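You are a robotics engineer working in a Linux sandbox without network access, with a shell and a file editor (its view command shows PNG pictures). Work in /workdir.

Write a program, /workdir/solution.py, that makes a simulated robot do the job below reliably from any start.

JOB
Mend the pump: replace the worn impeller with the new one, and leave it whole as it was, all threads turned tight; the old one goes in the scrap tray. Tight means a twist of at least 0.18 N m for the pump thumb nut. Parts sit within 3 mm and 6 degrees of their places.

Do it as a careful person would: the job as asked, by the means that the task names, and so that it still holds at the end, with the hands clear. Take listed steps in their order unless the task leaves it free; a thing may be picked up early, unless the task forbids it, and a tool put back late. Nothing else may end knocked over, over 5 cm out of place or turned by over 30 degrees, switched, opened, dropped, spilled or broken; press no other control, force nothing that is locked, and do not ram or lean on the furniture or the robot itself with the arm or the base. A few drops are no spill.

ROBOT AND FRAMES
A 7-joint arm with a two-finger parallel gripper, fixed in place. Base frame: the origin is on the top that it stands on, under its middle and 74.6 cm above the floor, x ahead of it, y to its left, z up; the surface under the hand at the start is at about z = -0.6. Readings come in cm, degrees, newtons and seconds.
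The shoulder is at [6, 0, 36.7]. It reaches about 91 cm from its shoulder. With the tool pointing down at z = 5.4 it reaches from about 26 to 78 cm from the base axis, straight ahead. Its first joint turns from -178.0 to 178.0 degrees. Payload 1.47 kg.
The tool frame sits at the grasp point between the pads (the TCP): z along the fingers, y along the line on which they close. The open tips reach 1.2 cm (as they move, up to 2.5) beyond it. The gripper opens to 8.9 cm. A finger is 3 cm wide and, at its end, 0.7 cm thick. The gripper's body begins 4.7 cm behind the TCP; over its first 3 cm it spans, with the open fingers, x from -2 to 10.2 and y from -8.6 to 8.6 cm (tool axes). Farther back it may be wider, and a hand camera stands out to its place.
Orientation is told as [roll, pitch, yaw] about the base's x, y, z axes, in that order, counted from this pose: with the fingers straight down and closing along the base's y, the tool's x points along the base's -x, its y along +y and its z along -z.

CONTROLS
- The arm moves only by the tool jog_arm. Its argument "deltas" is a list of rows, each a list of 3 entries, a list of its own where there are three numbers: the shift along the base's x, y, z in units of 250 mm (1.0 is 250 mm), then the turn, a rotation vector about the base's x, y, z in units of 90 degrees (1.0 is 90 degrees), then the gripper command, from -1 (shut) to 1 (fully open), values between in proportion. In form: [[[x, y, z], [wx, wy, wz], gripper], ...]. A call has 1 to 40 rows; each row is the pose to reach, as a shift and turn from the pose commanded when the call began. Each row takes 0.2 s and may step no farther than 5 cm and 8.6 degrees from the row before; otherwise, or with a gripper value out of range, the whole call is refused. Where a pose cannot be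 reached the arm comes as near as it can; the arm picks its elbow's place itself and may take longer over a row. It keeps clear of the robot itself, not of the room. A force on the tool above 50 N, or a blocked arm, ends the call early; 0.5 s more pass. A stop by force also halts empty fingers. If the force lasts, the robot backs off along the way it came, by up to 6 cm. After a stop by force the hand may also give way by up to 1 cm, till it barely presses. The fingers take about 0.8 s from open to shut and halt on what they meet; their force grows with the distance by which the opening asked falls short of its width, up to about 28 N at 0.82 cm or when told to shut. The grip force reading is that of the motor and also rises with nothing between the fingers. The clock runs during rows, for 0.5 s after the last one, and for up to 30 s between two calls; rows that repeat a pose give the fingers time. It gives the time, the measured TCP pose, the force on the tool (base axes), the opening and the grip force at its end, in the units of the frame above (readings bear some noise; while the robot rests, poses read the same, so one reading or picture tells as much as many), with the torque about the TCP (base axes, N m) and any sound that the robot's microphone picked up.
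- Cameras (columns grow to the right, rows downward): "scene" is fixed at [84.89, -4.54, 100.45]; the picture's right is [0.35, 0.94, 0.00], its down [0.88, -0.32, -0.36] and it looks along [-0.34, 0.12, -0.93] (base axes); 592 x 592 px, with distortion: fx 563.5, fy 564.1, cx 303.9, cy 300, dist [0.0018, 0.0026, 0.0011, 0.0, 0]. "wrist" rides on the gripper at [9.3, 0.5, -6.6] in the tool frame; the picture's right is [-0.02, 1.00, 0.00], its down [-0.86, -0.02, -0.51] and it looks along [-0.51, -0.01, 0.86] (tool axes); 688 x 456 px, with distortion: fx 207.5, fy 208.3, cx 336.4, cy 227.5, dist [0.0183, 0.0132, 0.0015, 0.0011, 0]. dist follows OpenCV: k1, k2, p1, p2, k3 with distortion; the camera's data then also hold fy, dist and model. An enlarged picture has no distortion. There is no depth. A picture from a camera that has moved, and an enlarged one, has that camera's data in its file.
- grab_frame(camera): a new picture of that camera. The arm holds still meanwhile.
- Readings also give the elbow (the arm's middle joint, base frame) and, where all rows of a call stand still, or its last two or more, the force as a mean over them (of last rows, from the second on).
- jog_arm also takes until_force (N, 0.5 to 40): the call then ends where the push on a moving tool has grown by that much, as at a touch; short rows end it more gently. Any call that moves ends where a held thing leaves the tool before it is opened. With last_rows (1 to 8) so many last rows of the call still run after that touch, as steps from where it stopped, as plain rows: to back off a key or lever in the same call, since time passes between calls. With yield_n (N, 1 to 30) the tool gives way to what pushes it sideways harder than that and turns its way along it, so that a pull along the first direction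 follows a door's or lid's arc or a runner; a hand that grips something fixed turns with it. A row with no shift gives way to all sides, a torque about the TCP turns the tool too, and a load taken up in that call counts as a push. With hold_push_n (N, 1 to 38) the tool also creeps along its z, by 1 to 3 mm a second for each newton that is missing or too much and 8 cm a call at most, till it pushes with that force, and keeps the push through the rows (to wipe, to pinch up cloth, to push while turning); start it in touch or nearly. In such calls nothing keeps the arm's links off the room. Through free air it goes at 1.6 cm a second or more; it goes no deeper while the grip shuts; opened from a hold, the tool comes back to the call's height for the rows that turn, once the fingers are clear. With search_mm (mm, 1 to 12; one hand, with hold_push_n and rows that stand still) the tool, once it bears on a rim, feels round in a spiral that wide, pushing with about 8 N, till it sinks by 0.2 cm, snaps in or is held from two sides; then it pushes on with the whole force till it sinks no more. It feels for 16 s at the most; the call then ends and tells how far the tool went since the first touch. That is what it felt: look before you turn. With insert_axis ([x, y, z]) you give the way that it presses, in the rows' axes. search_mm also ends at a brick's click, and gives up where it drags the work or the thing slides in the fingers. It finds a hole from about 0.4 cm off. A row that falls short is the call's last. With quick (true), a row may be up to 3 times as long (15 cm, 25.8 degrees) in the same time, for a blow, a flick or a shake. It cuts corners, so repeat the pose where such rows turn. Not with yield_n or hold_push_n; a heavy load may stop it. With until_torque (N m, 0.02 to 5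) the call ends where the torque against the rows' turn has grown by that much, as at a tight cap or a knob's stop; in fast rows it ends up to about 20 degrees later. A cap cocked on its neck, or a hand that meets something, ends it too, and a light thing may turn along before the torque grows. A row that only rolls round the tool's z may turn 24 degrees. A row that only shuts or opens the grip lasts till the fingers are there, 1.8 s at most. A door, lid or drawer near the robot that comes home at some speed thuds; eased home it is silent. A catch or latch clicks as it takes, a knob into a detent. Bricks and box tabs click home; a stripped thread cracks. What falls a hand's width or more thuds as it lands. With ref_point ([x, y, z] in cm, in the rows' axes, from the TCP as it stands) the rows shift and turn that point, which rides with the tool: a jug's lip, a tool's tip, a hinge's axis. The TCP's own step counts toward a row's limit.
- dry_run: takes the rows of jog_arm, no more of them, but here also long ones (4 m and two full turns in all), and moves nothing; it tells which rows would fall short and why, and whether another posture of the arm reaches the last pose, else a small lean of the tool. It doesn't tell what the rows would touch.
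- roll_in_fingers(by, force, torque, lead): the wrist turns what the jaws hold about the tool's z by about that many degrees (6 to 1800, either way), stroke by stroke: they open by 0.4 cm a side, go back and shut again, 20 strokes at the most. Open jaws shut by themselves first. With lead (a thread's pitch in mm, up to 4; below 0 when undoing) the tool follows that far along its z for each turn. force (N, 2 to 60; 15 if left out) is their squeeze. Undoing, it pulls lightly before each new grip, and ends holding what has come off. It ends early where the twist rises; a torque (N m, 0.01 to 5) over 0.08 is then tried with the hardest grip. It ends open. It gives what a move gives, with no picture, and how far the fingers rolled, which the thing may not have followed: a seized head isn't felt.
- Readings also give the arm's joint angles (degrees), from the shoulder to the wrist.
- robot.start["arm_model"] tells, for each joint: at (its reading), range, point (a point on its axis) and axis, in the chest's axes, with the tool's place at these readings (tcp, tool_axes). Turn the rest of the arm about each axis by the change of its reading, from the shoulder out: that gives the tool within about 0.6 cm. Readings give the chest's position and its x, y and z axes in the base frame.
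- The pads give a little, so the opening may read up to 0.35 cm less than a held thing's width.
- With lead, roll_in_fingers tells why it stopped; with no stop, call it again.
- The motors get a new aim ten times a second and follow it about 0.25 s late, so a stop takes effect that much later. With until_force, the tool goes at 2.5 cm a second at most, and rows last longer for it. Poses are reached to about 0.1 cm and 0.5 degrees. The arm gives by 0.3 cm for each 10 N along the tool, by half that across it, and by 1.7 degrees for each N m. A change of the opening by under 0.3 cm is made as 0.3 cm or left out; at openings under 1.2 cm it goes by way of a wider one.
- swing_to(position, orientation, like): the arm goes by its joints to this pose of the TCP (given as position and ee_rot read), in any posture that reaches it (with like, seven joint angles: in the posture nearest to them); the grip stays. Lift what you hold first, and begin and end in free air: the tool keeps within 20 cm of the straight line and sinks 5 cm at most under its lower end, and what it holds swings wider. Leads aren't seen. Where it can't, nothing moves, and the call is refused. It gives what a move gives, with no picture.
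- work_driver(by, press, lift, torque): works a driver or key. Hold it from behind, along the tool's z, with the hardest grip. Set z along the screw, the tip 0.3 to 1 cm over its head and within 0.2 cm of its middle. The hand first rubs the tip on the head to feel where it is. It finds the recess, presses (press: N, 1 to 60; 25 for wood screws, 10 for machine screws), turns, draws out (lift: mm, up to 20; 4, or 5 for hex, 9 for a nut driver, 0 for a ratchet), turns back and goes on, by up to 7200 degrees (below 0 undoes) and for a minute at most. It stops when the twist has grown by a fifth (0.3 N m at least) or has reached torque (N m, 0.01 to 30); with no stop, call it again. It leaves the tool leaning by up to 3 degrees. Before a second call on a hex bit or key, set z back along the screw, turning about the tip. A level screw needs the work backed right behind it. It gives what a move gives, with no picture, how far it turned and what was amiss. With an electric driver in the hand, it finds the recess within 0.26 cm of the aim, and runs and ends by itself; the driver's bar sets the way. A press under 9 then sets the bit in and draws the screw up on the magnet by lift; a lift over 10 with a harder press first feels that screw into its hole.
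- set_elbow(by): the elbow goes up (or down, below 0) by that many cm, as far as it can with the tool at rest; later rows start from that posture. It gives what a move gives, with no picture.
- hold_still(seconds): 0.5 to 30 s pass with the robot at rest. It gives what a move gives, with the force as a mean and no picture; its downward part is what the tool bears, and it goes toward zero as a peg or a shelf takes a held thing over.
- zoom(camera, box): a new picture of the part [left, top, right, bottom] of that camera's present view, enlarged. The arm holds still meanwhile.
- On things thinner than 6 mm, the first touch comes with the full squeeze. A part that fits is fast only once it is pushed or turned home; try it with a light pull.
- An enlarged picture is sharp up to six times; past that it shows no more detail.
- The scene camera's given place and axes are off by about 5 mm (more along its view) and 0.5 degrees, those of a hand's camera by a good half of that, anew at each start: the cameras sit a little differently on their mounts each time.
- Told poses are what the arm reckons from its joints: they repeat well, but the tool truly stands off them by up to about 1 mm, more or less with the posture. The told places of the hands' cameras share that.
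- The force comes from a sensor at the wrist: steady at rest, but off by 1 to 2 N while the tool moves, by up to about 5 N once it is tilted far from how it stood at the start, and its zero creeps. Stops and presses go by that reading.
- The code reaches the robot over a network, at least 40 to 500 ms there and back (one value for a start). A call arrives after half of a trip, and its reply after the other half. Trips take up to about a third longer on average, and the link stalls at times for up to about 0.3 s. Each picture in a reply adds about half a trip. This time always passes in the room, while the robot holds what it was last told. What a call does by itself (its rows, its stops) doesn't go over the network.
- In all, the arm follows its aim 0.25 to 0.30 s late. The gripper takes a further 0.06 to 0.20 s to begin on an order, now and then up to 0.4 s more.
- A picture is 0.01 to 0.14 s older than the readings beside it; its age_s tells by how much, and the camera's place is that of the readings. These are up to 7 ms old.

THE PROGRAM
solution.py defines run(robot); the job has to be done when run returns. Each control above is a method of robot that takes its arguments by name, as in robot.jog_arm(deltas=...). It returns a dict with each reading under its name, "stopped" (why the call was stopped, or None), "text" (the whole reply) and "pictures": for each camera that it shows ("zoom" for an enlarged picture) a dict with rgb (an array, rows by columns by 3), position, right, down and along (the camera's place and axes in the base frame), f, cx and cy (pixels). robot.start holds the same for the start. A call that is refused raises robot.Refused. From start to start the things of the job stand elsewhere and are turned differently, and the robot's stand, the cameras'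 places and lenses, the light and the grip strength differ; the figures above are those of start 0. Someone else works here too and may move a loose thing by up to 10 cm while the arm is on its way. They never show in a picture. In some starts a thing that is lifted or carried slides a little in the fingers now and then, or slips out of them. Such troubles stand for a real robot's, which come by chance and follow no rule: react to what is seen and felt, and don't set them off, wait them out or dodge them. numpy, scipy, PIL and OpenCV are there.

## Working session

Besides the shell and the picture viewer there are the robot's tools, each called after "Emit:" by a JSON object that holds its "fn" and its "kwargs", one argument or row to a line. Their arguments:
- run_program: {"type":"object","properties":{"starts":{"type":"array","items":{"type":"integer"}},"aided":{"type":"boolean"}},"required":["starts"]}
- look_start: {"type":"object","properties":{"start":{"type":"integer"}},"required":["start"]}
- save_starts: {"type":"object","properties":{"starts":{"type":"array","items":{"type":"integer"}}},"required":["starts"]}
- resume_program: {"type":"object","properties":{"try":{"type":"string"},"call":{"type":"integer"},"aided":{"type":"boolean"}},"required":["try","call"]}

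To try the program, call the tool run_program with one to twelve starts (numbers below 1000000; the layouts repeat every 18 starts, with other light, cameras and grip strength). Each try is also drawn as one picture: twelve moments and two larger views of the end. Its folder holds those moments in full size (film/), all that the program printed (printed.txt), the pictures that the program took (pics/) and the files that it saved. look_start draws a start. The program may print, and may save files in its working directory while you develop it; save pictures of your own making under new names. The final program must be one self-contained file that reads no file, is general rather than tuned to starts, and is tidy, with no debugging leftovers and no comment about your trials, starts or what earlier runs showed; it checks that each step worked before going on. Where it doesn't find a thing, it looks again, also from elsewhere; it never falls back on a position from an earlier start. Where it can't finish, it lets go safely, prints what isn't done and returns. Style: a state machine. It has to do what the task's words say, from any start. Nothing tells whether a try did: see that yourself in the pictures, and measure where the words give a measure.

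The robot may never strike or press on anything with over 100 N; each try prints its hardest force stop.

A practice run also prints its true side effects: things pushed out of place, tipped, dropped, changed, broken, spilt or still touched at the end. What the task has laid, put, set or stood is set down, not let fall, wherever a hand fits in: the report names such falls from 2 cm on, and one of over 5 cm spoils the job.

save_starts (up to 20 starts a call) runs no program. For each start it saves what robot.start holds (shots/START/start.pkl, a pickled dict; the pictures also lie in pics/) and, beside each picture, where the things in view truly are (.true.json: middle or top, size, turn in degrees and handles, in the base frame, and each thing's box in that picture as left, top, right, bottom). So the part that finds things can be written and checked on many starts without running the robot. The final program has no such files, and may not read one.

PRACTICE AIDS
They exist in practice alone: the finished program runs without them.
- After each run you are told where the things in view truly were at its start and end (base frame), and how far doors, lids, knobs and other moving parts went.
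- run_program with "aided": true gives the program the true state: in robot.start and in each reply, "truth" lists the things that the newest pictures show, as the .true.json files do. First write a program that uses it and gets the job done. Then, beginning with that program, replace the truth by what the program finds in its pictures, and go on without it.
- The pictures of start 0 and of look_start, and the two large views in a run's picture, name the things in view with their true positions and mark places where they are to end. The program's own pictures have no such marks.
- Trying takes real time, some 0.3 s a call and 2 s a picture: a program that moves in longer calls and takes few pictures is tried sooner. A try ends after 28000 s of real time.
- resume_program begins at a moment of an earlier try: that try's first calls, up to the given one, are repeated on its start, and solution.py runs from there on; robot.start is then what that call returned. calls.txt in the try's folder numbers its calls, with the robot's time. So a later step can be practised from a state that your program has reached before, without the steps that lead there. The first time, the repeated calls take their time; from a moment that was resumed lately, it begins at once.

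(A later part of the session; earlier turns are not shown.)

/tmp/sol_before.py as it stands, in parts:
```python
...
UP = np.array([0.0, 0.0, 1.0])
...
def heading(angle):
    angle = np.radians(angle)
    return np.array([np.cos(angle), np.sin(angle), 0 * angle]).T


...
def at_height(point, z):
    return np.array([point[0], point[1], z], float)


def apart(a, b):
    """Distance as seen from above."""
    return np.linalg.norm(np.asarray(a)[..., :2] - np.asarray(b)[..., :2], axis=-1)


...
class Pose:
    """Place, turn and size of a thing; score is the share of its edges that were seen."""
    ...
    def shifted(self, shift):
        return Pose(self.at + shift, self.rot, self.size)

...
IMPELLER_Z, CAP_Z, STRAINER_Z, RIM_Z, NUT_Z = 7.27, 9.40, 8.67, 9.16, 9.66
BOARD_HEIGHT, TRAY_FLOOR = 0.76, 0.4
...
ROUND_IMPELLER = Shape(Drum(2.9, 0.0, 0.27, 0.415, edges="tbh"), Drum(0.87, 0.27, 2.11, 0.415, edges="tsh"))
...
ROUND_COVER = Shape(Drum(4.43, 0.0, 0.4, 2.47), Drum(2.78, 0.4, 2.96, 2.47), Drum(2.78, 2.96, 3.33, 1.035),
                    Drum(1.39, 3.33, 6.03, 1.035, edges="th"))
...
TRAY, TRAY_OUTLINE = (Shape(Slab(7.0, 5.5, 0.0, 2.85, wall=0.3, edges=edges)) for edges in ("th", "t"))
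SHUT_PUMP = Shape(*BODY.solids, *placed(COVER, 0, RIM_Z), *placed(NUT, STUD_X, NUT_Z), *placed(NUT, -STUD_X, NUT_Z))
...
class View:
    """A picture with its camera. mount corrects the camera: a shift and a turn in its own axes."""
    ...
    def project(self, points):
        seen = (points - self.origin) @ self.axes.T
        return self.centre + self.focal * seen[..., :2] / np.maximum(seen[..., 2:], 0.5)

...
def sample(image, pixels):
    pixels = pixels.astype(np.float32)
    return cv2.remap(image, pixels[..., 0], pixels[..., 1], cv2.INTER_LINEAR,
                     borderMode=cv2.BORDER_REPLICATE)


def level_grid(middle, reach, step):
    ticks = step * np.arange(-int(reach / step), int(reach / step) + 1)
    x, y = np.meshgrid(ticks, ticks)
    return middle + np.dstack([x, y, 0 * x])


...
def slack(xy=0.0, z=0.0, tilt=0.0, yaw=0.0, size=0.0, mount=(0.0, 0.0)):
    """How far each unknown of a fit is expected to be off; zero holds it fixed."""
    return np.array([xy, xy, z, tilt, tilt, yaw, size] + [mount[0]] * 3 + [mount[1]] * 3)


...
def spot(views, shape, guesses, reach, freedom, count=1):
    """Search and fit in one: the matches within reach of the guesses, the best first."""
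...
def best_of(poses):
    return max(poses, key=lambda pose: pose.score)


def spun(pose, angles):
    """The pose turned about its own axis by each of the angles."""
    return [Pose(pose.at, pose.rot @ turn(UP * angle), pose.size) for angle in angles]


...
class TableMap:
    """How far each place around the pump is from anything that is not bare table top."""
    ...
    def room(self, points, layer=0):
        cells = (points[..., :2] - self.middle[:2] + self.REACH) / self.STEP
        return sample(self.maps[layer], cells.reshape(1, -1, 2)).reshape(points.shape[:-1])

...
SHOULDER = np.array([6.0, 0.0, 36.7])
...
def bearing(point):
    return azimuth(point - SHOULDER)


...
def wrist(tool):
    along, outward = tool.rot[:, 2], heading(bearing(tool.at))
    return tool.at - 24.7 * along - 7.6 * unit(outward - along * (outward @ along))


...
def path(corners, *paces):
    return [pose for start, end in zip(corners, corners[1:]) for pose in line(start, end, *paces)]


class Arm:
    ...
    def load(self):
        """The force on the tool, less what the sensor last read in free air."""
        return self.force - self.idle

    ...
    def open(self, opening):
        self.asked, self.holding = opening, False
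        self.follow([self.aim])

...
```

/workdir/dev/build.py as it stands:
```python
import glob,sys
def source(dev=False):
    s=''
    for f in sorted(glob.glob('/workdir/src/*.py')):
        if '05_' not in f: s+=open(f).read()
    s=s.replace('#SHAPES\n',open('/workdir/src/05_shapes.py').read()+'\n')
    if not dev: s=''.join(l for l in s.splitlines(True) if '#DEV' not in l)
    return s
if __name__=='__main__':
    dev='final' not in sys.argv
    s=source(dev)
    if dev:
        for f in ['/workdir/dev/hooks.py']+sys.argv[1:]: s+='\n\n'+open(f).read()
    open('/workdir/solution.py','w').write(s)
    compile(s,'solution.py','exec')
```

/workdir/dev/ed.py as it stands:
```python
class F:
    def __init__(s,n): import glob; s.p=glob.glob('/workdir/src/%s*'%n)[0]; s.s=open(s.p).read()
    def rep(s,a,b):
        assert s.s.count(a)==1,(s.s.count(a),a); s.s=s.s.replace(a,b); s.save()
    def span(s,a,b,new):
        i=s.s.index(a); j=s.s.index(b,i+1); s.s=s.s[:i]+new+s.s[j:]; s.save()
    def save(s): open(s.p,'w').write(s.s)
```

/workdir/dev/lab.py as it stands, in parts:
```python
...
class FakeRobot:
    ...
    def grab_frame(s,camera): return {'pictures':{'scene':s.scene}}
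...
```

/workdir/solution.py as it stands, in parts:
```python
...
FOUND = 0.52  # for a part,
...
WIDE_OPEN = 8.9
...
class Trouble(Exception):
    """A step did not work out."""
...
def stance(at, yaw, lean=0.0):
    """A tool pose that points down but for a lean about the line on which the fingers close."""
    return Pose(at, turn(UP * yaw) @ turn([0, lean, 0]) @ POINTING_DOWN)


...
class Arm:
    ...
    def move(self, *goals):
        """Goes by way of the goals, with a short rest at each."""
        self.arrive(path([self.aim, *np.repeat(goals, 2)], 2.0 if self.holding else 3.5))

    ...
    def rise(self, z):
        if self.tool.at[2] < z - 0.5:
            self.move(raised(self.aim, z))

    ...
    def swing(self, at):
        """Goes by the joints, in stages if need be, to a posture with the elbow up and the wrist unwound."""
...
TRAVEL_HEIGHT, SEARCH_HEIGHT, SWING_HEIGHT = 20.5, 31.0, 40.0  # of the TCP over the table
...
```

View /workdir/tmp/o.png

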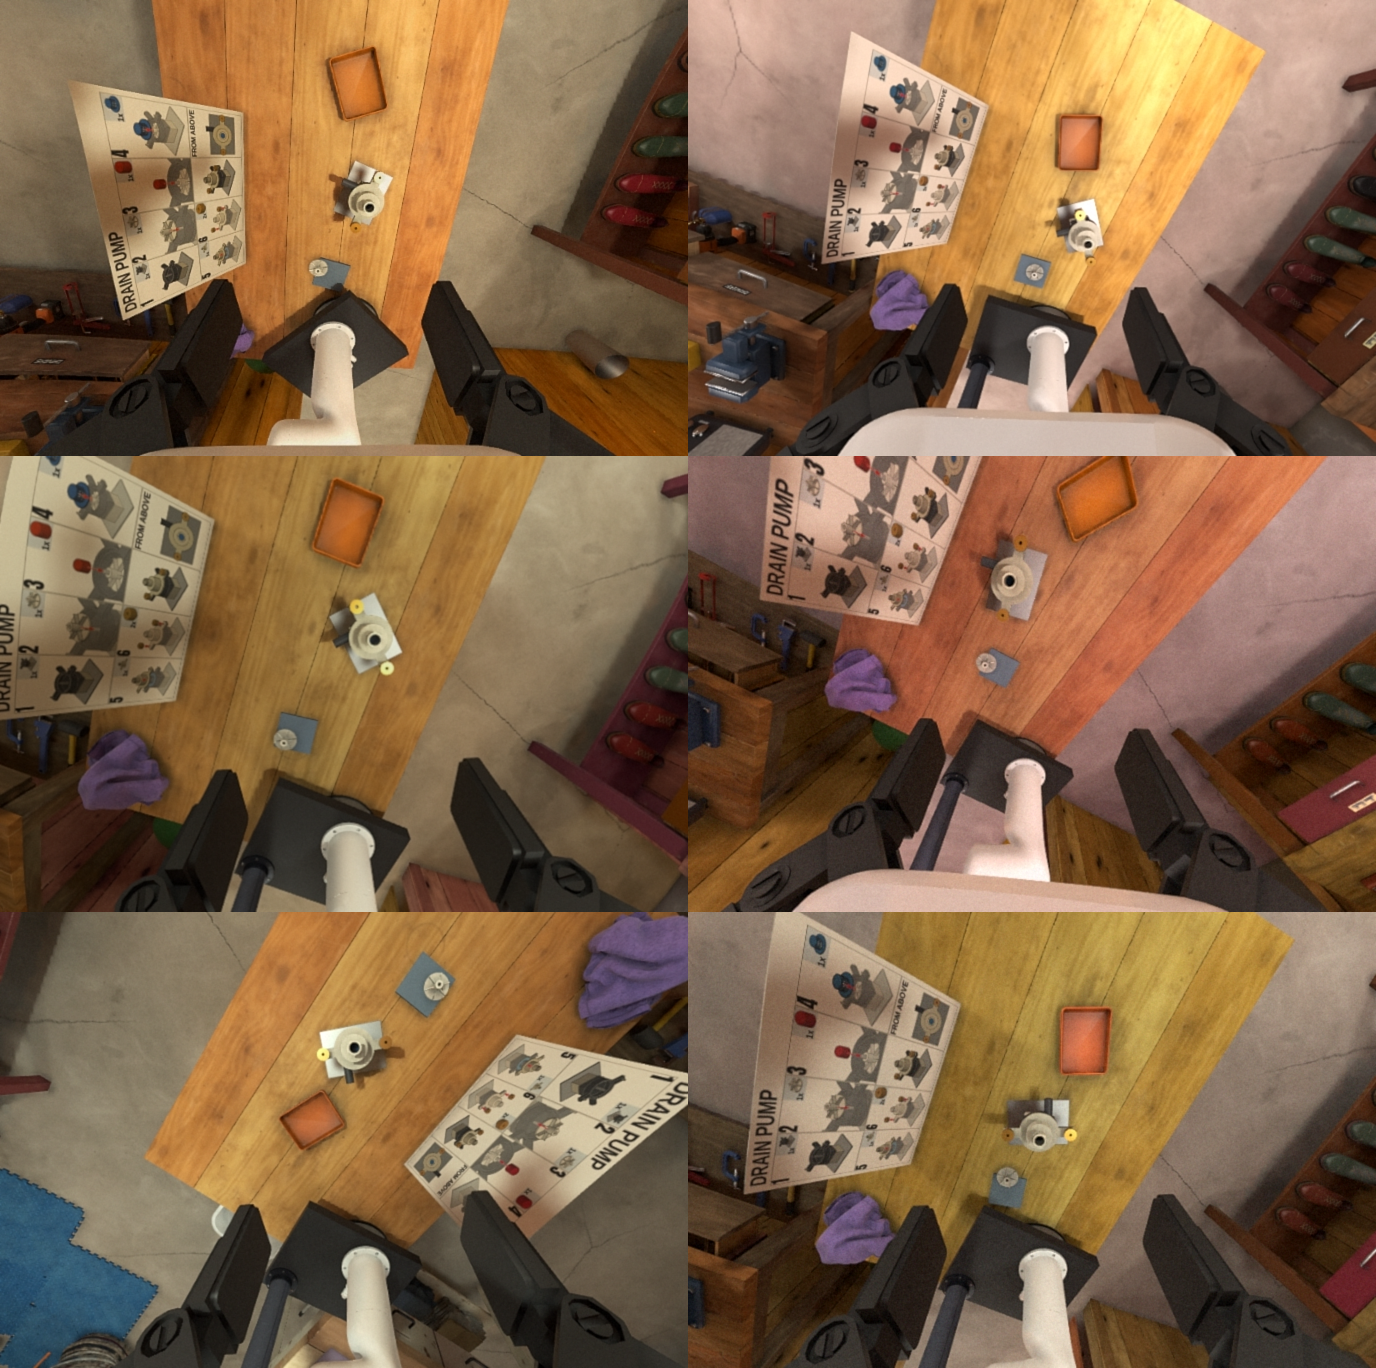

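```bash
cd /workdir && cat > tmp/surv2.py <<'E'
import sys,glob,json,cv2,numpy as np
sys.path.insert(0,'/workdir/dev')
from multiprocessing import Pool
import build
exec(build.source())
def one(d):
    cv2.setNumThreads(1)
    f=sorted(glob.glob(d+'/pics/*wrist.png'))[1]
    p=json.load(open(f[:-3]+'json'));p['rgb']=cv2.imread(f)[...,::-1]
    q=json.load(open(d+'/pics/000_scene.json'));q['rgb']=p['rgb']
    scene=View(q);views=[View(p)]
    middle = scene.origin - scene.axes[2] * scene.origin[2] / scene.axes[2, 2]
    middle=at_height(SHOULDER + 46 * heading(bearing(middle)), 0)
    covers = spot(views, ROUND_COVER, [Pose(middle + UP * RIM_Z)], 45, slack(xy=0.5, size=0.03), 4)
    pump = best_of(spot(views, SHUT_PUMP, spun(cover.shifted(-UP * RIM_Z * cover.size), range(0, 180, 4)), 1.0,
                        slack(xy=0.5, yaw=3, size=0.03))[0] for cover in covers)
    trays = spot(views, TRAY, spun(Pose(middle), range(0, 180, 8)), 50, slack(xy=0.5, yaw=4), 6)
    tray = max(trays, key=lambda pose: pose.score - apart(pose.at, pump.at) / 200)
    spare = spot(views, ROUND_IMPELLER, [Pose(middle + UP * BOARD_HEIGHT)], 45, slack(xy=0.5, tilt=5), 4)
    t = TableMap(views[0], pump, [(pump.at, 16), (tray.at, 11), (spare[0].at, 11)])
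    g=level_grid(pump.at,36,1.0).reshape(-1,3)
    ok=(abs(apart(g,SHOULDER)-46)<18)&(apart(g,pump.at)>16)
    im=sample(views[0].rgb,views[0].project(level_grid(pump.at,56,.25)))[...,::-1].astype('uint8').copy()
    for m,c in zip(t.maps,[(0,255,0),(255,0,0),(0,0,255)]):
        cv2.drawContours(im,cv2.findContours((m>1).astype('uint8'),cv2.RETR_LIST,cv2.CHAIN_APPROX_NONE)[0],-1,c,1)
    return '%s pump %.2f %s %.0f tray %.2f %s (%.2f) spare %.2f %s (%.2f) room6 %d'%(d[5:],pump.score,pump.at.round(1),pump.yaw,tray.score,tray.at.round(1),max([q.score for q in trays if apart(q.at,tray.at)>8]+[0]),spare[0].score,spare[0].at.round(1),spare[1].score,(t.room(g[ok])>6).sum()),im
if __name__=='__main__':
    ims=[]
    with Pool(4) as P:
        for r,im in P.imap(one,sys.argv[1:]): print(r,flush=True); ims.append(im)
    ims+=[ims[0]*0]*(-len(ims)%3)
    cv2.imwrite('tmp/o.png',np.vstack([np.hstack(ims[i:i+3]) for i in range(0,len(ims),3)]))
E
time OMP_NUM_THREADS=1 timeout 560 python3 tmp/surv2.py runs/031_*
```

```text
031_start100 pump 0.67 [ 30.1 -32.6   0.6] 116 tray 0.76 [ 51.4 -47.6   0. ] (0.60) spare 0.63 [21.3 -8.6  0.8] (0.44) room6 754
031_start1017 pump 0.59 [41.2  2.1  0.5] 34 tray 0.72 [62.4 10.9  0. ] (0.64) spare 0.59 [22.6 10.1  0.8] (0.50) room6 688
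031_start1022 pump 0.68 [52.3 17.   0.3] 53 tray 0.73 [69.8 30.7  0. ] (0.53) spare 0.80 [20.4 23.3  0.8] (0.40) room6 735
031_start1023 pump 0.67 [51.4 31.3 -0.6] 15 tray 0.66 [73. 25.  0.] (0.49) spare 0.65 [28.7 27.7  0.8] (0.38) room6 956
031_start2001 pump 0.63 [51.9 30.7  0.5] 130 tray 0.78 [31.5 31.2  0. ] (0.55) spare 0.71 [73.1 21.4  0.8] (0.45) room6 669
031_start60 pump 0.68 [38.3 19.2 -0.2] 120 tray 0.76 [60.1 19.6  0. ] (0.50) spare 0.62 [21.  19.   0.8] (0.42) room6 792
real	0m16.045s
user	0m25.926s
sys	0m3.745s
```

View /workdir/tmp/o.png

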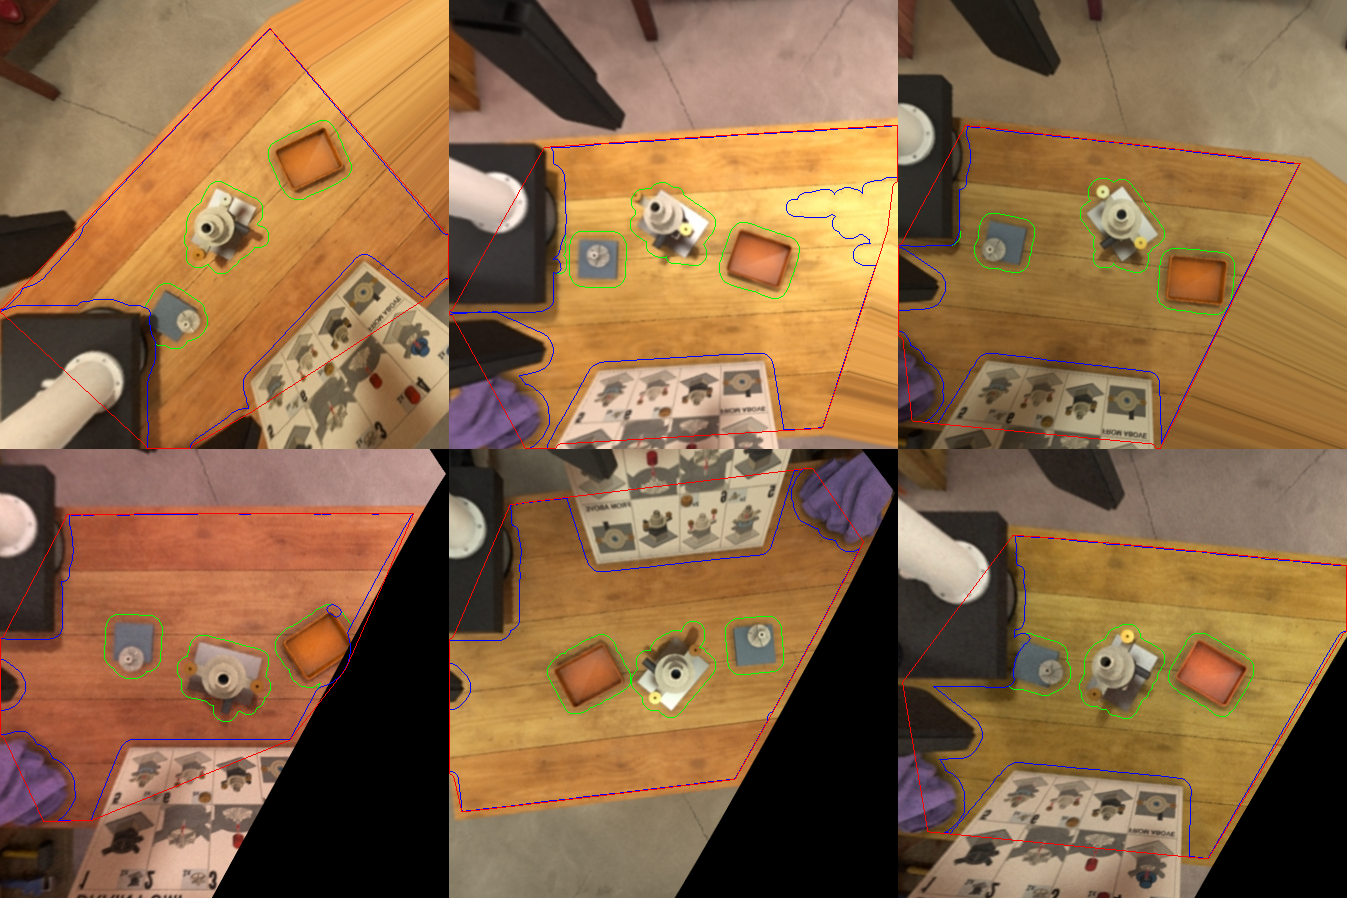

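```bash
cd /workdir && python3 - <<'E'
import sys; sys.path.insert(0,'dev')
from ed import F
f=F('30')
f.rep('''PUSH = 38.0                 # the force that drives a push fit home
''','''PUSH = 38.0                 # the force that drives a push fit home
# The ways to see the whole bench: the camera, and how far out and by what angle aside the hand is meanwhile.
OVERVIEWS = (("scene", 30, -75), ("wrist", 48, 0), ("scene", 30, 75), ("wrist", 48, 25), ("wrist", 48, -25))
''')
f.rep('''    def sight_pump(self):
''','''    def look_over_bench(self, camera, distance, aside):
        """A picture of the whole bench, and the place on the table that it is aimed at."""
        arm, scene = self.arm, View(self.robot.start["pictures"]["scene"])
        middle = scene.origin - scene.axes[2] * scene.origin[2] / scene.axes[2, 2]
        at = at_height(SHOULDER + distance * heading(bearing(middle) + aside), SWING_HEIGHT)
        arm.rise(SWING_HEIGHT)
        arm.swing(at)
        if camera == "wrist":
            middle, arm.asked = at_height(at, 0), WIDE_OPEN
            arm.move(stance(at + 15 * UP, bearing(at) + 180, 16))
        return View(self.robot.grab_frame(camera=camera)["pictures"][camera]), middle

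    def sight_pump(self):
''')
f.span('''        """Finds the pump, the tray, the new impeller and the bare table, with''','''        covers = spot(views, ROUND_COVER''','''        """Finds the pump, the tray, the new impeller and the bare table, each time from another viewpoint."""
        rounds, index = divmod(self.visits[self.survey, self.part] - 1, len(OVERVIEWS))
        *views, middle = self.look_over_bench(*OVERVIEWS[index])
''')
f.rep('''        table = TableMap(views[0], pump,''','''        if min(pump.score, tray.score, spare.score) < FOUND and not rounds:
            raise Trouble("not all things are clearly seen")
        table = TableMap(views[0], pump,''')
f.rep('''        undone = [f"fitting the {part.name} (it is {part.place})" for part in self.unfitted]
''','''        undone = [f"fitting the {part.name} (it is {part.place})" for part in self.unfitted
                  if part.pose or part is self.spare]
''')
E
cat > dev/blind.py <<'E'
OVERVIEWS = tuple(o for o in OVERVIEWS if o[0] == "wrist")
E
python3 dev/build.py dev/blind.py && sed -n '/def survey/,/def measure/p' solution.py
```

```text
    def survey(self):
        """Finds the pump, the tray, the new impeller and the bare table, each time from another viewpoint."""
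        rounds, index = divmod(self.visits[self.survey, self.part] - 1, len(OVERVIEWS))
        *views, middle = self.look_over_bench(*OVERVIEWS[index])
        covers = spot(views, ROUND_COVER, [Pose(middle + UP * RIM_Z)], 45, slack(xy=0.5, size=0.03), 4)
        pump = best_of(spot(views, SHUT_PUMP, spun(cover.shifted(-UP * RIM_Z * cover.size), range(0, 180, 4)), 1.0,
                            slack(xy=0.5, yaw=3, size=0.03))[0] for cover in covers)
        if pump.score < SEEN:
            raise Trouble("the pump is not to be seen")
        trays = spot(views, TRAY, spun(Pose(middle), range(0, 180, 8)), 50, slack(xy=0.5, yaw=4), 6)
        tray = max(trays, key=lambda pose: pose.score - apart(pose.at, pump.at) / 200)
        spare = spot(views, ROUND_IMPELLER, [Pose(middle + UP * BOARD_HEIGHT)], 45, slack(xy=0.5, tilt=5), 4)[0]
        log('survey', [(p.at, p.score) for p in (pump, tray, spare)])  #DEV
        if min(pump.score, tray.score, spare.score) < FOUND and not rounds:
            raise Trouble("not all things are clearly seen")
        table = TableMap(views[0], pump, [(pump.at, 16), (tray.at, 11), (spare.at, 11)])
        self.bench, self.spare.pose = Bench(self.parts, pump, tray, table), spare
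        return self.measure

    def measure(self):
```

Emit:
{"fn": "run_program", "kwargs": {
  "starts": [1017,100,1023,2001,3011,3002,3005,3013]
}}

```text
start 1017: the program ran to its end; ended at 1278 s after 563 calls; force stops 0; side effects: none; picture: runs/032_start1017/film.png
truly, at the start (base frame, cm): drain pump middle [40.6, 2.6, 4.7], turned 34.0 degrees; new impeller middle [22.2, 10.2, 1.4], turned 42.0 degrees; pump cover middle [41.0, 2.0, 11.4], turned 34.0 degrees; pump thumb nut middle [35.6, -1.6, 10.0], turned 131.0 degrees; pump thumb nut middle [46.4, 5.6, 10.0], turned 78.0 degrees; drainer scrap top [62.6, 11.0, 0.1], turned 18.0 degrees
truly, at the end (base frame, cm): drain pump middle [40.2, 2.7, 4.7], turned 34.0 degrees; lint strainer middle [40.7, 2.1, 9.5], turned 34.0 degrees; pump cover middle [40.6, 2.2, 11.4], turned 34.0 degrees; pump thumb nut middle [35.3, -1.5, 9.8], turned -165.0 degrees; pump thumb nut middle [46.0, 5.7, 9.8], turned -154.0 degrees; spare part board middle [21.9, 11.0, 0.1], turned 2.0 degrees; scrap tray middle [62.6, 11.0, 1.2], turned 18.0 degrees
2 lines; The pump is mended and the worn impeller lies in the scrap tray.

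start 100: the program ran to its end; ended at 1543 s after 648 calls; force stops 0; side effects: none; picture: runs/032_start100/film.png
truly, at the start (base frame, cm): drain pump middle [31.4, -32.0, 4.3], turned -64.0 degrees; new impeller middle [22.1, -8.1, 1.1], turned -121.0 degrees; lint strainer middle [30.7, -32.4, 9.1], turned -64.0 degrees; pump cover middle [30.7, -32.4, 11.1], turned -64.0 degrees; pump thumb nut middle [27.9, -26.5, 9.5], turned -26.0 degrees; pump thumb nut middle [33.6, -38.3, 9.5], turned 78.0 degrees; drainer scrap top [51.9, -48.5, -0.4], turned -25.0 degrees
truly, at the end (base frame, cm): drain pump middle [31.3, -31.9, 4.3], turned -64.0 degrees; lint strainer middle [30.6, -32.4, 9.1], turned -64.0 degrees; pump cover middle [30.6, -32.3, 11.1], turned -64.0 degrees; pump thumb nut middle [27.7, -26.4, 9.4], turned -42.0 degrees; pump thumb nut middle [33.4, -38.1, 9.4], turned -136.0 degrees; worn impeller middle [52.1, -48.3, 0.7], turned -61.0 degrees; drainer scrap top [51.9, -48.5, -0.4], turned -25.0 degrees; spare part board middle [17.5, -9.2, -0.4], turned -58.0 degrees; scrap tray middle [51.9, -48.5, 0.7], turned -25.0 degrees
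truly, parts that move: teal apple box lid turns from 90 (shut) to 0 (open) degrees: -0 at the start, -0 to -0 on the way, -0 at the end
3 lines; The pump is mended and the worn impeller lies in the scrap tray.

start 1023: the program ran to its end; ended at 1409 s after 667 calls; force stops 0; side effects: none; picture: runs/032_start1023/film.png
truly, at the start (base frame, cm): drain pump middle [51.0, 31.8, 5.1], turned 15.0 degrees; new impeller middle [28.4, 27.5, 1.6], turned 135.0 degrees; lint strainer middle [51.2, 31.0, 10.3], turned 15.0 degrees; pump cover middle [51.2, 31.0, 12.4], turned 15.0 degrees; pump thumb nut middle [44.5, 29.2, 10.8], turned 13.0 degrees; pump thumb nut middle [58.0, 32.7, 10.6], turned 15.0 degrees; drainer scrap top [73.8, 24.0, 0.1], turned -34.0 degrees; spare part board middle [28.7, 23.4, 0.1], turned 3.0 degrees
truly, at the end (base frame, cm): drain pump middle [51.0, 31.6, 5.1], turned 14.0 degrees; lint strainer middle [51.3, 30.7, 10.3], turned 14.0 degrees; pump cover middle [51.3, 30.9, 12.4], turned 15.0 degrees; pump thumb nut middle [44.4, 29.1, 10.6], turned -154.0 degrees; pump thumb nut middle [58.0, 32.6, 10.6], turned 120.0 degrees; worn impeller middle [73.8, 24.0, 1.2], turned -7.0 degrees; drainer scrap top [73.8, 24.0, 0.1], turned -34.0 degrees; spare part board middle [28.7, 23.4, 0.1], turned 3.0 degrees; pump leaflet middle [49.0, 58.8, 13.0], turned 0.0 degrees; scrap tray middle [73.8, 24.0, 1.2], turned -34.0 degrees
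4 lines; The pump is mended and the worn impeller lies in the scrap tray.

start 2001: the program ran to its end; ended at 1212 s after 563 calls; force stops 0; side effects: none; picture: runs/032_start2001/film.png
truly, at the start (base frame, cm): drain pump middle [51.5, 30.2, 4.3], turned 130.0 degrees; new impeller middle [73.4, 21.2, 1.0], turned -105.0 degrees; lint strainer middle [52.1, 30.7, 9.2], turned 130.0 degrees; pump cover middle [52.1, 30.7, 11.1], turned 130.0 degrees; pump thumb nut middle [56.3, 25.7, 9.6], turned -130.0 degrees; pump thumb nut middle [47.8, 35.7, 9.5], turned 1.0 degrees; drainer scrap top [31.3, 31.2, -0.4], turned 152.0 degrees; scrap tray middle [31.3, 31.2, 0.7], turned 152.0 degrees
truly, at the end (base frame, cm): drain pump middle [51.6, 30.1, 4.3], turned 131.0 degrees; lint strainer middle [52.2, 30.5, 9.2], turned 116.0 degrees; pump cover middle [52.3, 30.6, 11.1], turned 131.0 degrees; pump thumb nut middle [56.5, 25.7, 9.4], turned 7.0 degrees; pump thumb nut middle [47.9, 35.6, 9.4], turned 138.0 degrees; worn impeller middle [31.4, 31.3, 0.7], turned 152.0 degrees; drainer scrap top [31.3, 31.2, -0.4], turned 152.0 degrees; scrap tray middle [31.3, 31.2, 0.7], turned 152.0 degrees; spare part board middle [72.5, 23.6, -0.4], turned 175.0 degrees; pump leaflet middle [52.7, -8.8, 12.5], turned 174.0 degrees
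2 lines; The pump is mended and the worn impeller lies in the scrap tray.

start 3011: the program ran to its end; ended at 1121 s after 533 calls; force stops 0; side effects: none; picture: runs/032_start3011/film.png
truly, at the start (base frame, cm): drain pump middle [42.0, 19.6, 4.7], turned -51.0 degrees; new impeller middle [18.9, 15.8, 1.4], turned -77.0 degrees; lint strainer middle [41.3, 19.1, 9.7], turned -51.0 degrees; pump cover middle [41.3, 19.1, 11.7], turned -51.0 degrees; pump thumb nut middle [37.1, 24.4, 10.1], turned -178.0 degrees; pump thumb nut middle [45.6, 13.9, 10.2], turned 145.0 degrees; drainer scrap top [65.2, 10.5, -0.1], turned -20.0 degrees; scrap tray middle [65.2, 10.5, 1.0], turned -20.0 degrees; spare part board middle [18.1, 12.3, -0.1], turned -10.0 degrees; pump leaflet middle [43.6, 49.3, 12.8], turned -6.0 degrees
truly, at the end (base frame, cm): drain pump middle [41.8, 19.6, 4.7], turned -51.0 degrees; lint strainer middle [41.2, 19.2, 9.7], turned -51.0 degrees; pump cover middle [41.3, 19.1, 11.7], turned -50.0 degrees; pump thumb nut middle [36.9, 24.3, 10.0], turned -30.0 degrees; pump thumb nut middle [45.5, 13.9, 10.0], turned 11.0 degrees; worn impeller middle [65.2, 10.5, 1.0], turned -59.0 degrees; drainer scrap top [65.2, 10.5, -0.1], turned -20.0 degrees; spare part board middle [18.1, 12.3, -0.1], turned -10.0 degrees; pump leaflet middle [43.6, 49.3, 12.8], turned -6.0 degrees; scrap tray middle [65.2, 10.5, 1.0], turned -20.0 degrees
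2 lines; The pump is mended and the worn impeller lies in the scrap tray.

start 3002: the program ran to its end; ended at 1136 s after 529 calls; force stops 0; side effects: none; picture: runs/032_start3002/film.png
truly, at the start (base frame, cm): drain pump middle [51.5, 17.8, 4.8], turned 53.0 degrees; new impeller middle [19.9, 23.9, 1.5], turned 123.0 degrees; lint strainer middle [52.1, 17.3, 9.7], turned 53.0 degrees; pump cover middle [52.1, 17.3, 11.7], turned 53.0 degrees; pump thumb nut middle [48.1, 12.0, 10.2], turned 21.0 degrees; pump thumb nut middle [56.1, 22.7, 10.0], turned 53.0 degrees; drainer scrap top [70.3, 31.2, 0.1], turned 6.0 degrees; spare part board middle [22.4, 22.2, 0.0], turned 12.0 degrees; pump leaflet middle [37.5, 64.0, 12.9], turned 7.0 degrees
truly, at the end (base frame, cm): drain pump middle [51.3, 17.9, 4.8], turned 54.0 degrees; lint strainer middle [51.9, 17.5, 9.7], turned 57.0 degrees; pump cover middle [52.0, 17.5, 11.7], turned 54.0 degrees; pump thumb nut middle [48.0, 12.1, 10.0], turned 88.0 degrees; pump thumb nut middle [55.9, 22.8, 10.0], turned -152.0 degrees; worn impeller middle [69.6, 30.8, 1.1], turned 58.0 degrees; drainer scrap top [70.3, 31.2, 0.1], turned 6.0 degrees; spare part board middle [22.4, 22.2, 0.0], turned 12.0 degrees; scrap tray middle [70.3, 31.2, 1.2], turned 6.0 degrees
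1 lines; The pump is mended and the worn impeller lies in the scrap tray.

start 3005: the program ran to its end; ended at 1079 s after 533 calls; force stops 0; side effects: none; picture: runs/032_start3005/film.png
truly, at the start (base frame, cm): drain pump middle [44.7, 18.1, 4.8], turned 38.0 degrees; new impeller middle [29.2, 11.4, 1.5], turned -22.0 degrees; lint strainer middle [45.2, 17.5, 9.7], turned 38.0 degrees; pump cover middle [45.2, 17.5, 11.7], turned 38.0 degrees; pump thumb nut middle [40.0, 13.4, 10.1], turned -172.0 degrees; pump thumb nut middle [50.4, 21.6, 10.1], turned 119.0 degrees; drainer scrap top [67.7, 18.1, 0.1], turned 14.0 degrees; spare part board middle [25.5, 12.7, 0.1], turned 9.0 degrees
truly, at the end (base frame, cm): drain pump middle [44.6, 18.1, 4.8], turned 39.0 degrees; lint strainer middle [45.2, 17.6, 9.7], turned 39.0 degrees; pump cover middle [45.1, 17.6, 11.7], turned 39.0 degrees; pump thumb nut middle [39.9, 13.3, 10.0], turned 178.0 degrees; pump thumb nut middle [50.2, 21.7, 10.0], turned -132.0 degrees; worn impeller middle [67.7, 18.1, 1.1], turned 31.0 degrees; drainer scrap top [67.7, 18.1, 0.1], turned 14.0 degrees; spare part board middle [25.5, 12.7, 0.1], turned 9.0 degrees; scrap tray middle [67.7, 18.1, 1.2], turned 14.0 degrees
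2 lines; The pump is mended and the worn impeller lies in the scrap tray.

start 3013: the program ran to its end; ended at 987 s after 530 calls; force stops 0; side effects: none; picture: runs/032_start3013/film.png
truly, at the start (base frame, cm): drain pump middle [52.5, 13.7, 4.7], turned -12.0 degrees; new impeller middle [24.7, 14.8, 1.4], turned 117.0 degrees; lint strainer middle [52.4, 12.9, 9.7], turned -12.0 degrees; pump cover middle [52.4, 12.9, 11.7], turned -12.0 degrees; pump thumb nut middle [45.8, 14.3, 10.1], turned -5.0 degrees; pump thumb nut middle [58.9, 11.5, 10.1], turned 27.0 degrees; drainer scrap top [76.4, 20.9, 0.0], turned -3.0 degrees; pump leaflet middle [42.5, 54.4, 12.8], turned 6.0 degrees; spare part board middle [24.2, 16.1, 0.0], turned 35.0 degrees; purple t-shirt middle [-1.6, 48.2, 2.8], its own corners (two of the hem, then the upper outer ends) [[-0.5, 42.1, -0.3], [-1.0, 47.5, -0.2], [8.3, 52.5, -0.3], [-8.0, 42.3, -0.3]], the middle of its top edge [-1.0, 57.4, 0.0], 19% lying open
truly, at the end (base frame, cm): drain pump middle [52.4, 13.6, 4.7], turned -12.0 degrees; lint strainer middle [52.3, 12.8, 9.7], turned -13.0 degrees; pump cover middle [52.2, 12.8, 11.7], turned -12.0 degrees; pump thumb nut middle [45.7, 14.2, 10.0], turned -144.0 degrees; pump thumb nut middle [58.8, 11.4, 10.0], turned -27.0 degrees; worn impeller middle [75.5, 20.6, 1.0], turned -10.0 degrees; drainer scrap top [76.4, 20.9, 0.0], turned -3.0 degrees; spare part board middle [24.2, 16.1, 0.0], turned 35.0 degrees; scrap tray middle [76.4, 20.9, 1.1], turned -3.0 degrees
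2 lines; The pump is mended and the worn impeller lies in the scrap tray.
```

```bash
cd /workdir && for d in runs/032_*; do echo "== $d"; cat $d/out.txt | head -n -1; grep -h "^survey" $d/log.txt | sed 's/array//g;s/np.float..//g' | cut -c1-220; grep -h "^twists" $d/log.txt | awk '{print "  twist last:", $NF, $(NF-1)}'; done; python3 dev/build.py final; awk 'length>120' solution.py | wc -l; python3 -m pyflakes solution.py 2>&1 | head; diff solution.py runs/029_start1010/solution.py
```

```text
== runs/032_start100
Setback with the thumb nut in park: it slipped out of the fingers.
Setback with the shaft cap in fetch: it is no longer where it was.
survey [(([ 30.13, -32.62,   0.5 ]), (0.6533498)), (([ 51.35, -47.58,   0.  ]), (0.78688097)), (([21.25, -8.58,  0.76]), (0.56551385))]
  twist last: ] 0.3
  twist last: 0.32] 0.27
== runs/032_start1017
Setback with the thumb nut in fetch: it is no longer where it was.
survey [(([41.3 ,  2.14,  0.44]), (0.56954336)), (([62.48, 10.85,  0.  ]), (0.72096366)), (([22.72, 10.15,  0.78]), (0.5397993))]
  twist last: 0.33] 0.26
  twist last: ] 0.3
== runs/032_start1023
Setback with the cover in offer: it has turned in the fingers.
Setback with the cover in park: it bears too early.
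Setback with the thumb nut in offer: it slipped out of the fingers.
survey [(([51.42, 31.25, -0.62]), (0.6640461)), (([73.86, 24.44,  0.  ]), (0.76409346)), (([28.73, 27.65,  0.78]), (0.63824916))]
  twist last: 0.33] -0.08
  twist last: ] 0.3
== runs/032_start2001
Setback with the new impeller in fetch: it is no longer where it was.
survey [(([51.91, 30.74,  0.49]), (0.5922429)), (([31.5 , 31.21,  0.  ]), (0.73069954)), (([73.13, 21.36,  0.76]), (0.6254449))]
  twist last: 0.39] 0.29
  twist last: 0.37] 0.28
== runs/032_start3002
survey [(([51.94, 17.17,  0.25]), (0.7140257)), (([69.76, 30.89,  0.  ]), (0.8097572)), (([19.84, 23.73,  0.76]), (0.77056587))]
  twist last: 0.34] 0.25
  twist last: 0.32] 0.29
== runs/032_start3005
Setback with the strainer in offer: it has turned in the fingers.
survey [(([45.21, 17.23,  0.34]), (0.7604442)), (([67.53, 17.78,  0.  ]), (0.8127725)), (([29.14, 11.14,  0.76]), (0.68105584))]
  twist last: 0.35] 0.21
  twist last: 0.34] 0.24
== runs/032_start3011
Setback with the thumb nut in offer: it slipped out of the fingers.
survey [(([41.2 , 18.64, -0.11]), (0.7083981)), (([64.52, 10.5 ,  0.  ]), (0.63215685)), (([18.54, 15.13,  0.76]), (0.59634054))]
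  twist last: 0.36] 0.23
  twist last: 0.39] 0.25
== runs/032_start3013
Setback with the thumb nut in fetch: it is no longer where it was.
survey [(([52.  , 12.99,  0.3 ]), (0.6221294)), (([75.3 , 20.79,  0.  ]), (0.7796296)), (([24.74, 14.9 ,  0.77]), (0.6038468))]
  twist last: 0.36] 0.26
  twist last: 0.39] 0.26
0
python3.13: No module named pyflakes
1144,1145d1143
< # The ways to see the whole bench: the camera, and how far out and by what angle aside the hand is meanwhile.
< OVERVIEWS = (("scene", 30, -75), ("wrist", 48, 0), ("scene", 30, 75), ("wrist", 48, 25), ("wrist", 48, -25))
1225,1236d1222
<     def look_over_bench(self, camera, distance, aside):
<         """A picture of the whole bench, and the place on the table that it is aimed at."""
<         arm, scene = self.arm, View(self.robot.start["pictures"]["scene"])
<         middle = scene.origin - scene.axes[2] * scene.origin[2] / scene.axes[2, 2]
<         at = at_height(SHOULDER + distance * heading(bearing(middle) + aside), SWING_HEIGHT)
<         arm.rise(SWING_HEIGHT)
<         arm.swing(at)
<         if camera == "wrist":
<             middle, arm.asked = at_height(at, 0), WIDE_OPEN
<             arm.move(stance(at + 15 * UP, bearing(at) + 180, 16))
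<         return View(self.robot.grab_frame(camera=camera)["pictures"][camera]), middle
< 
1440,1442c1426,1432
<         """Finds the pump, the tray, the new impeller and the bare table, each time from another viewpoint."""
<         rounds, index = divmod(self.visits[self.survey, self.part] - 1, len(OVERVIEWS))
<         *views, middle = self.look_over_bench(*OVERVIEWS[index])
---
>         """Finds the pump, the tray, the new impeller and the bare table, with the arm out of the picture."""
>         scene = View(self.robot.start["pictures"]["scene"])
>         middle = scene.origin - scene.axes[2] * scene.origin[2] / scene.axes[2, 2]
>         side = (-1) ** self.visits[self.survey, self.part]
>         self.arm.rise(SWING_HEIGHT)
>         self.arm.swing(at_height(SHOULDER + 30 * heading(bearing(middle) + 75 * side), SWING_HEIGHT))
>         views = [View(self.robot.grab_frame(camera="scene")["pictures"]["scene"])]
1451,1452d1440
<         if min(pump.score, tray.score, spare.score) < FOUND and not rounds:
<             raise Trouble("not all things are clearly seen")
1749,1750c1737
<         undone = [f"fitting the {part.name} (it is {part.place})" for part in self.unfitted
<                   if part.pose or part is self.spare]
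---
>         undone = [f"fitting the {part.name} (it is {part.place})" for part in self.unfitted]
```

```bash
cd /workdir && python3 - <<'E'
import cv2,glob,numpy as np
rows=[]
for d in ('runs/032_start1017','runs/029_start2002'):
    fs=sorted(glob.glob(d+'/pics/*zoom.png'),key=lambda f:int(f.split('/')[-1].split('_')[0]))[-3:]
    rows.append(np.hstack([cv2.resize(cv2.imread(f),(460,302)) for f in fs]))
cv2.imwrite('tmp/o.png',np.vstack(rows))
E
```

```text
(no output)
```

View /workdir/tmp/o.png

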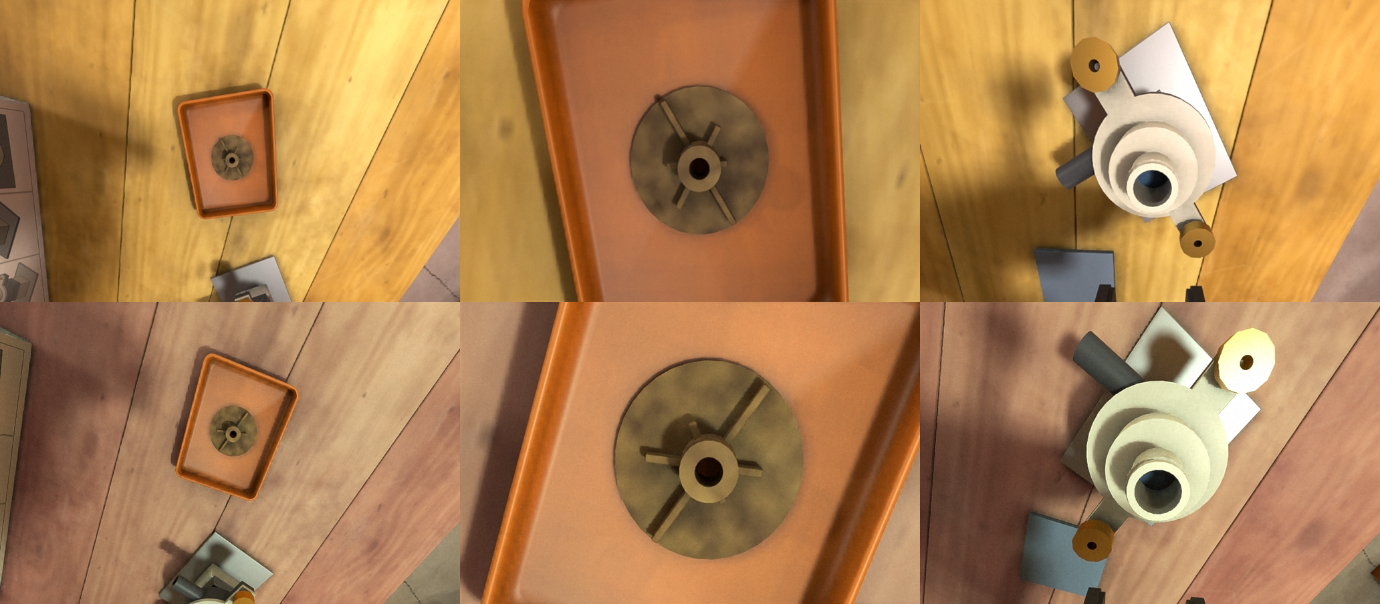

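```bash
cd /workdir && grep -B14 -A4 "^twists" runs/032_start1023/log.txt | cut -c1-250 | head -24; echo; grep -h "^twists" runs/02[67]_*/log.txt runs/032_*/log.txt | cut -c1-170 | sort | uniq | head -70
```

```text
   . 508 1057.0 spin<tighten [44.38, 29.13, 12.79] [0.1, -0.2, -144.4] F [1.5, 0.3, -0.5] T 0.23 w 2.79 J [ 26  22  11 126  -8  33   7]
   . 509 1058.0 spin<tighten [44.38, 29.12, 12.79] [0.0, -0.2, -146.9] F [1.3, -0.5, -0.5] T 0.13 w 2.79 J [ 26  22  11 126  -7  33   9]
   . 510 1059.2 spin<tighten [44.38, 29.12, 12.79] [0.0, -0.2, -149.3] F [1.1, -0.4, -0.6] T 0.22 w 2.79 J [ 27  22  10 126  -7  33  12]
   . 511 1060.3 spin<tighten [44.38, 29.12, 12.78] [0.0, -0.2, -151.7] F [0.9, 0.1, -0.2] T 0.25 w 2.79 J [ 27  22  10 126  -7  33  14]
   . 512 1061.4 spin<tighten [44.38, 29.12, 12.76] [0.0, -0.2, -154.1] F [-0.8, 1.5, -0.1] T 0.21 w 2.79 J [ 28  22   9 126  -6  33  16]
   . 513 1062.5 spin<tighten [44.38, 29.12, 12.76] [-0.1, -0.2, -156.8] F [-0.2, 0.7, -0.4] T 0.13 w 2.79 J [ 28  22   9 126  -6  33  18]
   . 514 1063.6 spin<tighten [44.38, 29.12, 12.76] [-0.1, -0.2, -159.4] F [0.8, 0.3, -1.0] T 0.18 w 2.76 J [ 28  22   9 126  -6  33  20]
   . 515 1064.7 spin<tighten [44.38, 29.11, 12.75] [-0.1, -0.2, -161.9] F [0.6, 0.3, -0.4] T 0.14 w 2.76 J [ 29  22   8 126  -5  33  23]
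   . 516 1065.8 spin<tighten [44.38, 29.11, 12.75] [-0.1, -0.2, -164.5] F [0.6, 0.0, -0.5] T 0.1 w 2.76 J [ 29  22   8 126  -5  33  25]
   . 517 1066.9 spin<tighten [44.38, 29.1, 12.75] [-0.1, -0.2, -167.3] F [0.7, 0.3, -0.4] T 0.06 w 2.72 J [ 30  22   7 126  -4  33  28]
   . 518 1068.0 spin<tighten [44.38, 29.1, 12.75] [-0.1, -0.2, -169.4] F [0.6, 0.0, -0.4] T 0.02 w 2.68 J [ 30  22   7 126  -4  33  30]
   . 519 1069.1 spin<tighten [44.38, 29.1, 12.75] [-0.1, -0.2, -172.3] F [0.7, -0.1, -0.7] T -0.03 w 2.64 J [ 31  22   6 126  -4  33  32]
   . 520 1070.2 spin<tighten [44.38, 29.1, 12.75] [-0.1, -0.2, -174.5] F [1.0, 0.2, -0.7] T -0.09 w 2.6 J [ 31  22   6 126  -4  33  34]
   . 521 1071.3 spin<tighten [44.39, 29.09, 12.75] [-0.1, -0.1, -176.6] F [0.6, -0.5, -0.8] T 0.32 w 2.6 J [ 32  22   6 126  -4  33  36]
twists [ 0.    0.24  0.14  0.23  0.26  0.22  0.14  0.19  0.15  0.11  0.07  0.03 -0.02 -0.08  0.33]
   . 522 1072.4 open<release [44.38, 29.09, 12.74] [-0.1, -0.1, -177.2] F [0.5, -0.1, -1.0] T 0.0 w 3.52 J [ 32  22   5 126  -3  33  37]
STATE check_seat thumb nut call 522 t 1072.4
   . 523 1073.5 arrive<move [44.39, 29.11, 15.42] [-0.1, -0.1, -177.2] F [0.7, -0.1, -0.8] T 0.0 w 3.52 J [ 31  18   6 126  -3  37  36]
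  FIT 524 pump near score 0.82 [51.18 30.89 -0.3 ] yaw 14.7 tilt 0.0 d(tool) [ 0.02  0.01 -0.  ]
--
   . 644 1379.9 spin<tighten [57.92, 32.56, 12.83] [-0.2, -0.1, 105.0] F [2.0, 1.2, -0.2] T -0.12 w 2.6 stopped in row 30: the torque grew by the amount asked; the commanded pose is now the measured one J [ 32  41   1  92  -1  47 108]
   . 645 1381.0 open<release [57.92, 32.56, 12.82] [-0.1, 0.0, 105.1] F [0.5, 0.0, -0.1] T 0.01 w 3.52 J [ 32  41   1  92  -1  47 108]
   . 646 1382.9 spin<regrip [57.96, 32.63, 12.82] [0.0, 0.4, -147.4] F [0.9, -0.2, 0.0] T 0.0 w 3.52 J [ 15  44  21  91 -19  48  11]
   . 647 1384.2 open<grip [58.01, 32.56, 12.82] [0.0, 0.3, -147.6] F [1.5, -1.1, 0.1] T 0.06 w 2.76 J [ 15  44  21  91 -19  48  11]

twists [ 0.    0.04  0.17  0.22  0.24  0.19  0.17  0.16  0.13  0.09  0.04  0.03 -0.06  0.24  0.26]
twists [ 0.    0.06  0.01 -0.06  0.09  0.09  0.15  0.19  0.2   0.23  0.3 ]
twists [ 0.    0.15  0.1   0.08  0.02 -0.01  0.01  0.24  0.29  0.29  0.31]
twists [ 0.    0.16  0.12  0.08  0.02  0.02 -0.07  0.16  0.2   0.26  0.3 ]
twists [ 0.    0.24  0.14  0.23  0.26  0.22  0.14  0.19  0.15  0.11  0.07  0.03 -0.02 -0.08  0.33]
twists [ 0.   -0.03  0.1   0.03  0.15  0.29  0.15  0.33]
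twists [0.   0.02 0.1  0.2  0.27 0.13 0.27 0.36]
twists [0.   0.05 0.21 0.25 0.24 0.37]
twists [0.   0.08 0.18 0.25 0.27 0.25 0.39]
twists [0.   0.08 0.23 0.22 0.24 0.34]
twists [0.   0.09 0.2  0.26 0.18 0.23 0.39]
twists [0.   0.1  0.06 0.29 0.29 0.32]
twists [0.   0.1  0.19 0.18 0.21 0.26 0.35]
twists [0.   0.1  0.21 0.18 0.34]
twists [0.   0.1  0.22 0.24 0.29 0.34]
twists [0.   0.11 0.08 0.09 0.24 0.24 0.36]
twists [0.   0.11 0.11 0.13 0.13 0.28 0.14 0.36]
twists [0.   0.11 0.22 0.26 0.36]
twists [0.   0.12 0.2  0.18 0.28 0.38]
twists [0.   0.12 0.26 0.19 0.33]
twists [0.   0.13 0.11 0.27 0.26 0.39]
twists [0.   0.13 0.16 0.23 0.19 0.37]
twists [0.   0.13 0.16 0.27 0.29 0.39]
twists [0.   0.13 0.21 0.31]
twists [0.   0.14 0.17 0.27 0.32]
twists [0.   0.14 0.19 0.22 0.3 ]
twists [0.   0.15 0.17 0.23 0.36]
twists [0.   0.15 0.18 0.23 0.26 0.33]
twists [0.   0.15 0.19 0.26 0.27 0.22 0.31]
twists [0.   0.15 0.28 0.15 0.34]
twists [0.   0.16 0.14 0.2  0.19 0.3 ]
twists [0.   0.16 0.2  0.18 0.27 0.29 0.28 0.37]
twists [0.   0.16 0.23 0.26 0.26 0.39]
twists [0.   0.16 0.24 0.29 0.37]
twists [0.   0.17 0.14 0.28 0.36]
twists [0.   0.17 0.19 0.14 0.28 0.34]
twists [0.   0.17 0.25 0.33]
twists [0.   0.17 0.28 0.33]
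twists [0.   0.18 0.08 0.3 ]
twists [0.   0.18 0.22 0.27 0.25 0.39]
twists [0.   0.18 0.25 0.31]
twists [0.   0.18 0.33]
twists [0.   0.19 0.13 0.22 0.31]
twists [0.   0.19 0.2  0.26 0.32]
twists [0.   0.19 0.23 0.2  0.35]
twists [0.   0.19 0.27 0.33]
twists [0.   0.2  0.18 0.21 0.27 0.32]
twists [0.   0.2  0.19 0.27 0.32]
twists [0.   0.2  0.19 0.27 0.34]
twists [0.   0.2  0.22 0.25 0.29 0.34]
twists [0.   0.2  0.26 0.3 ]
twists [0.   0.21 0.12 0.25 0.25 0.34]
twists [0.   0.21 0.18 0.25 0.31]
twists [0.   0.21 0.19 0.28 0.31]
twists [0.   0.21 0.21 0.23 0.2  0.32]
twists [0.   0.22 0.25 0.21 0.33]
twists [0.   0.22 0.26 0.25 0.27 0.3 ]
twists [0.   0.22 0.34]
twists [0.   0.23 0.21 0.35]
twists [0.   0.23 0.35]
twists [0.   0.24 0.21 0.23 0.31]
twists [0.   0.32]
```

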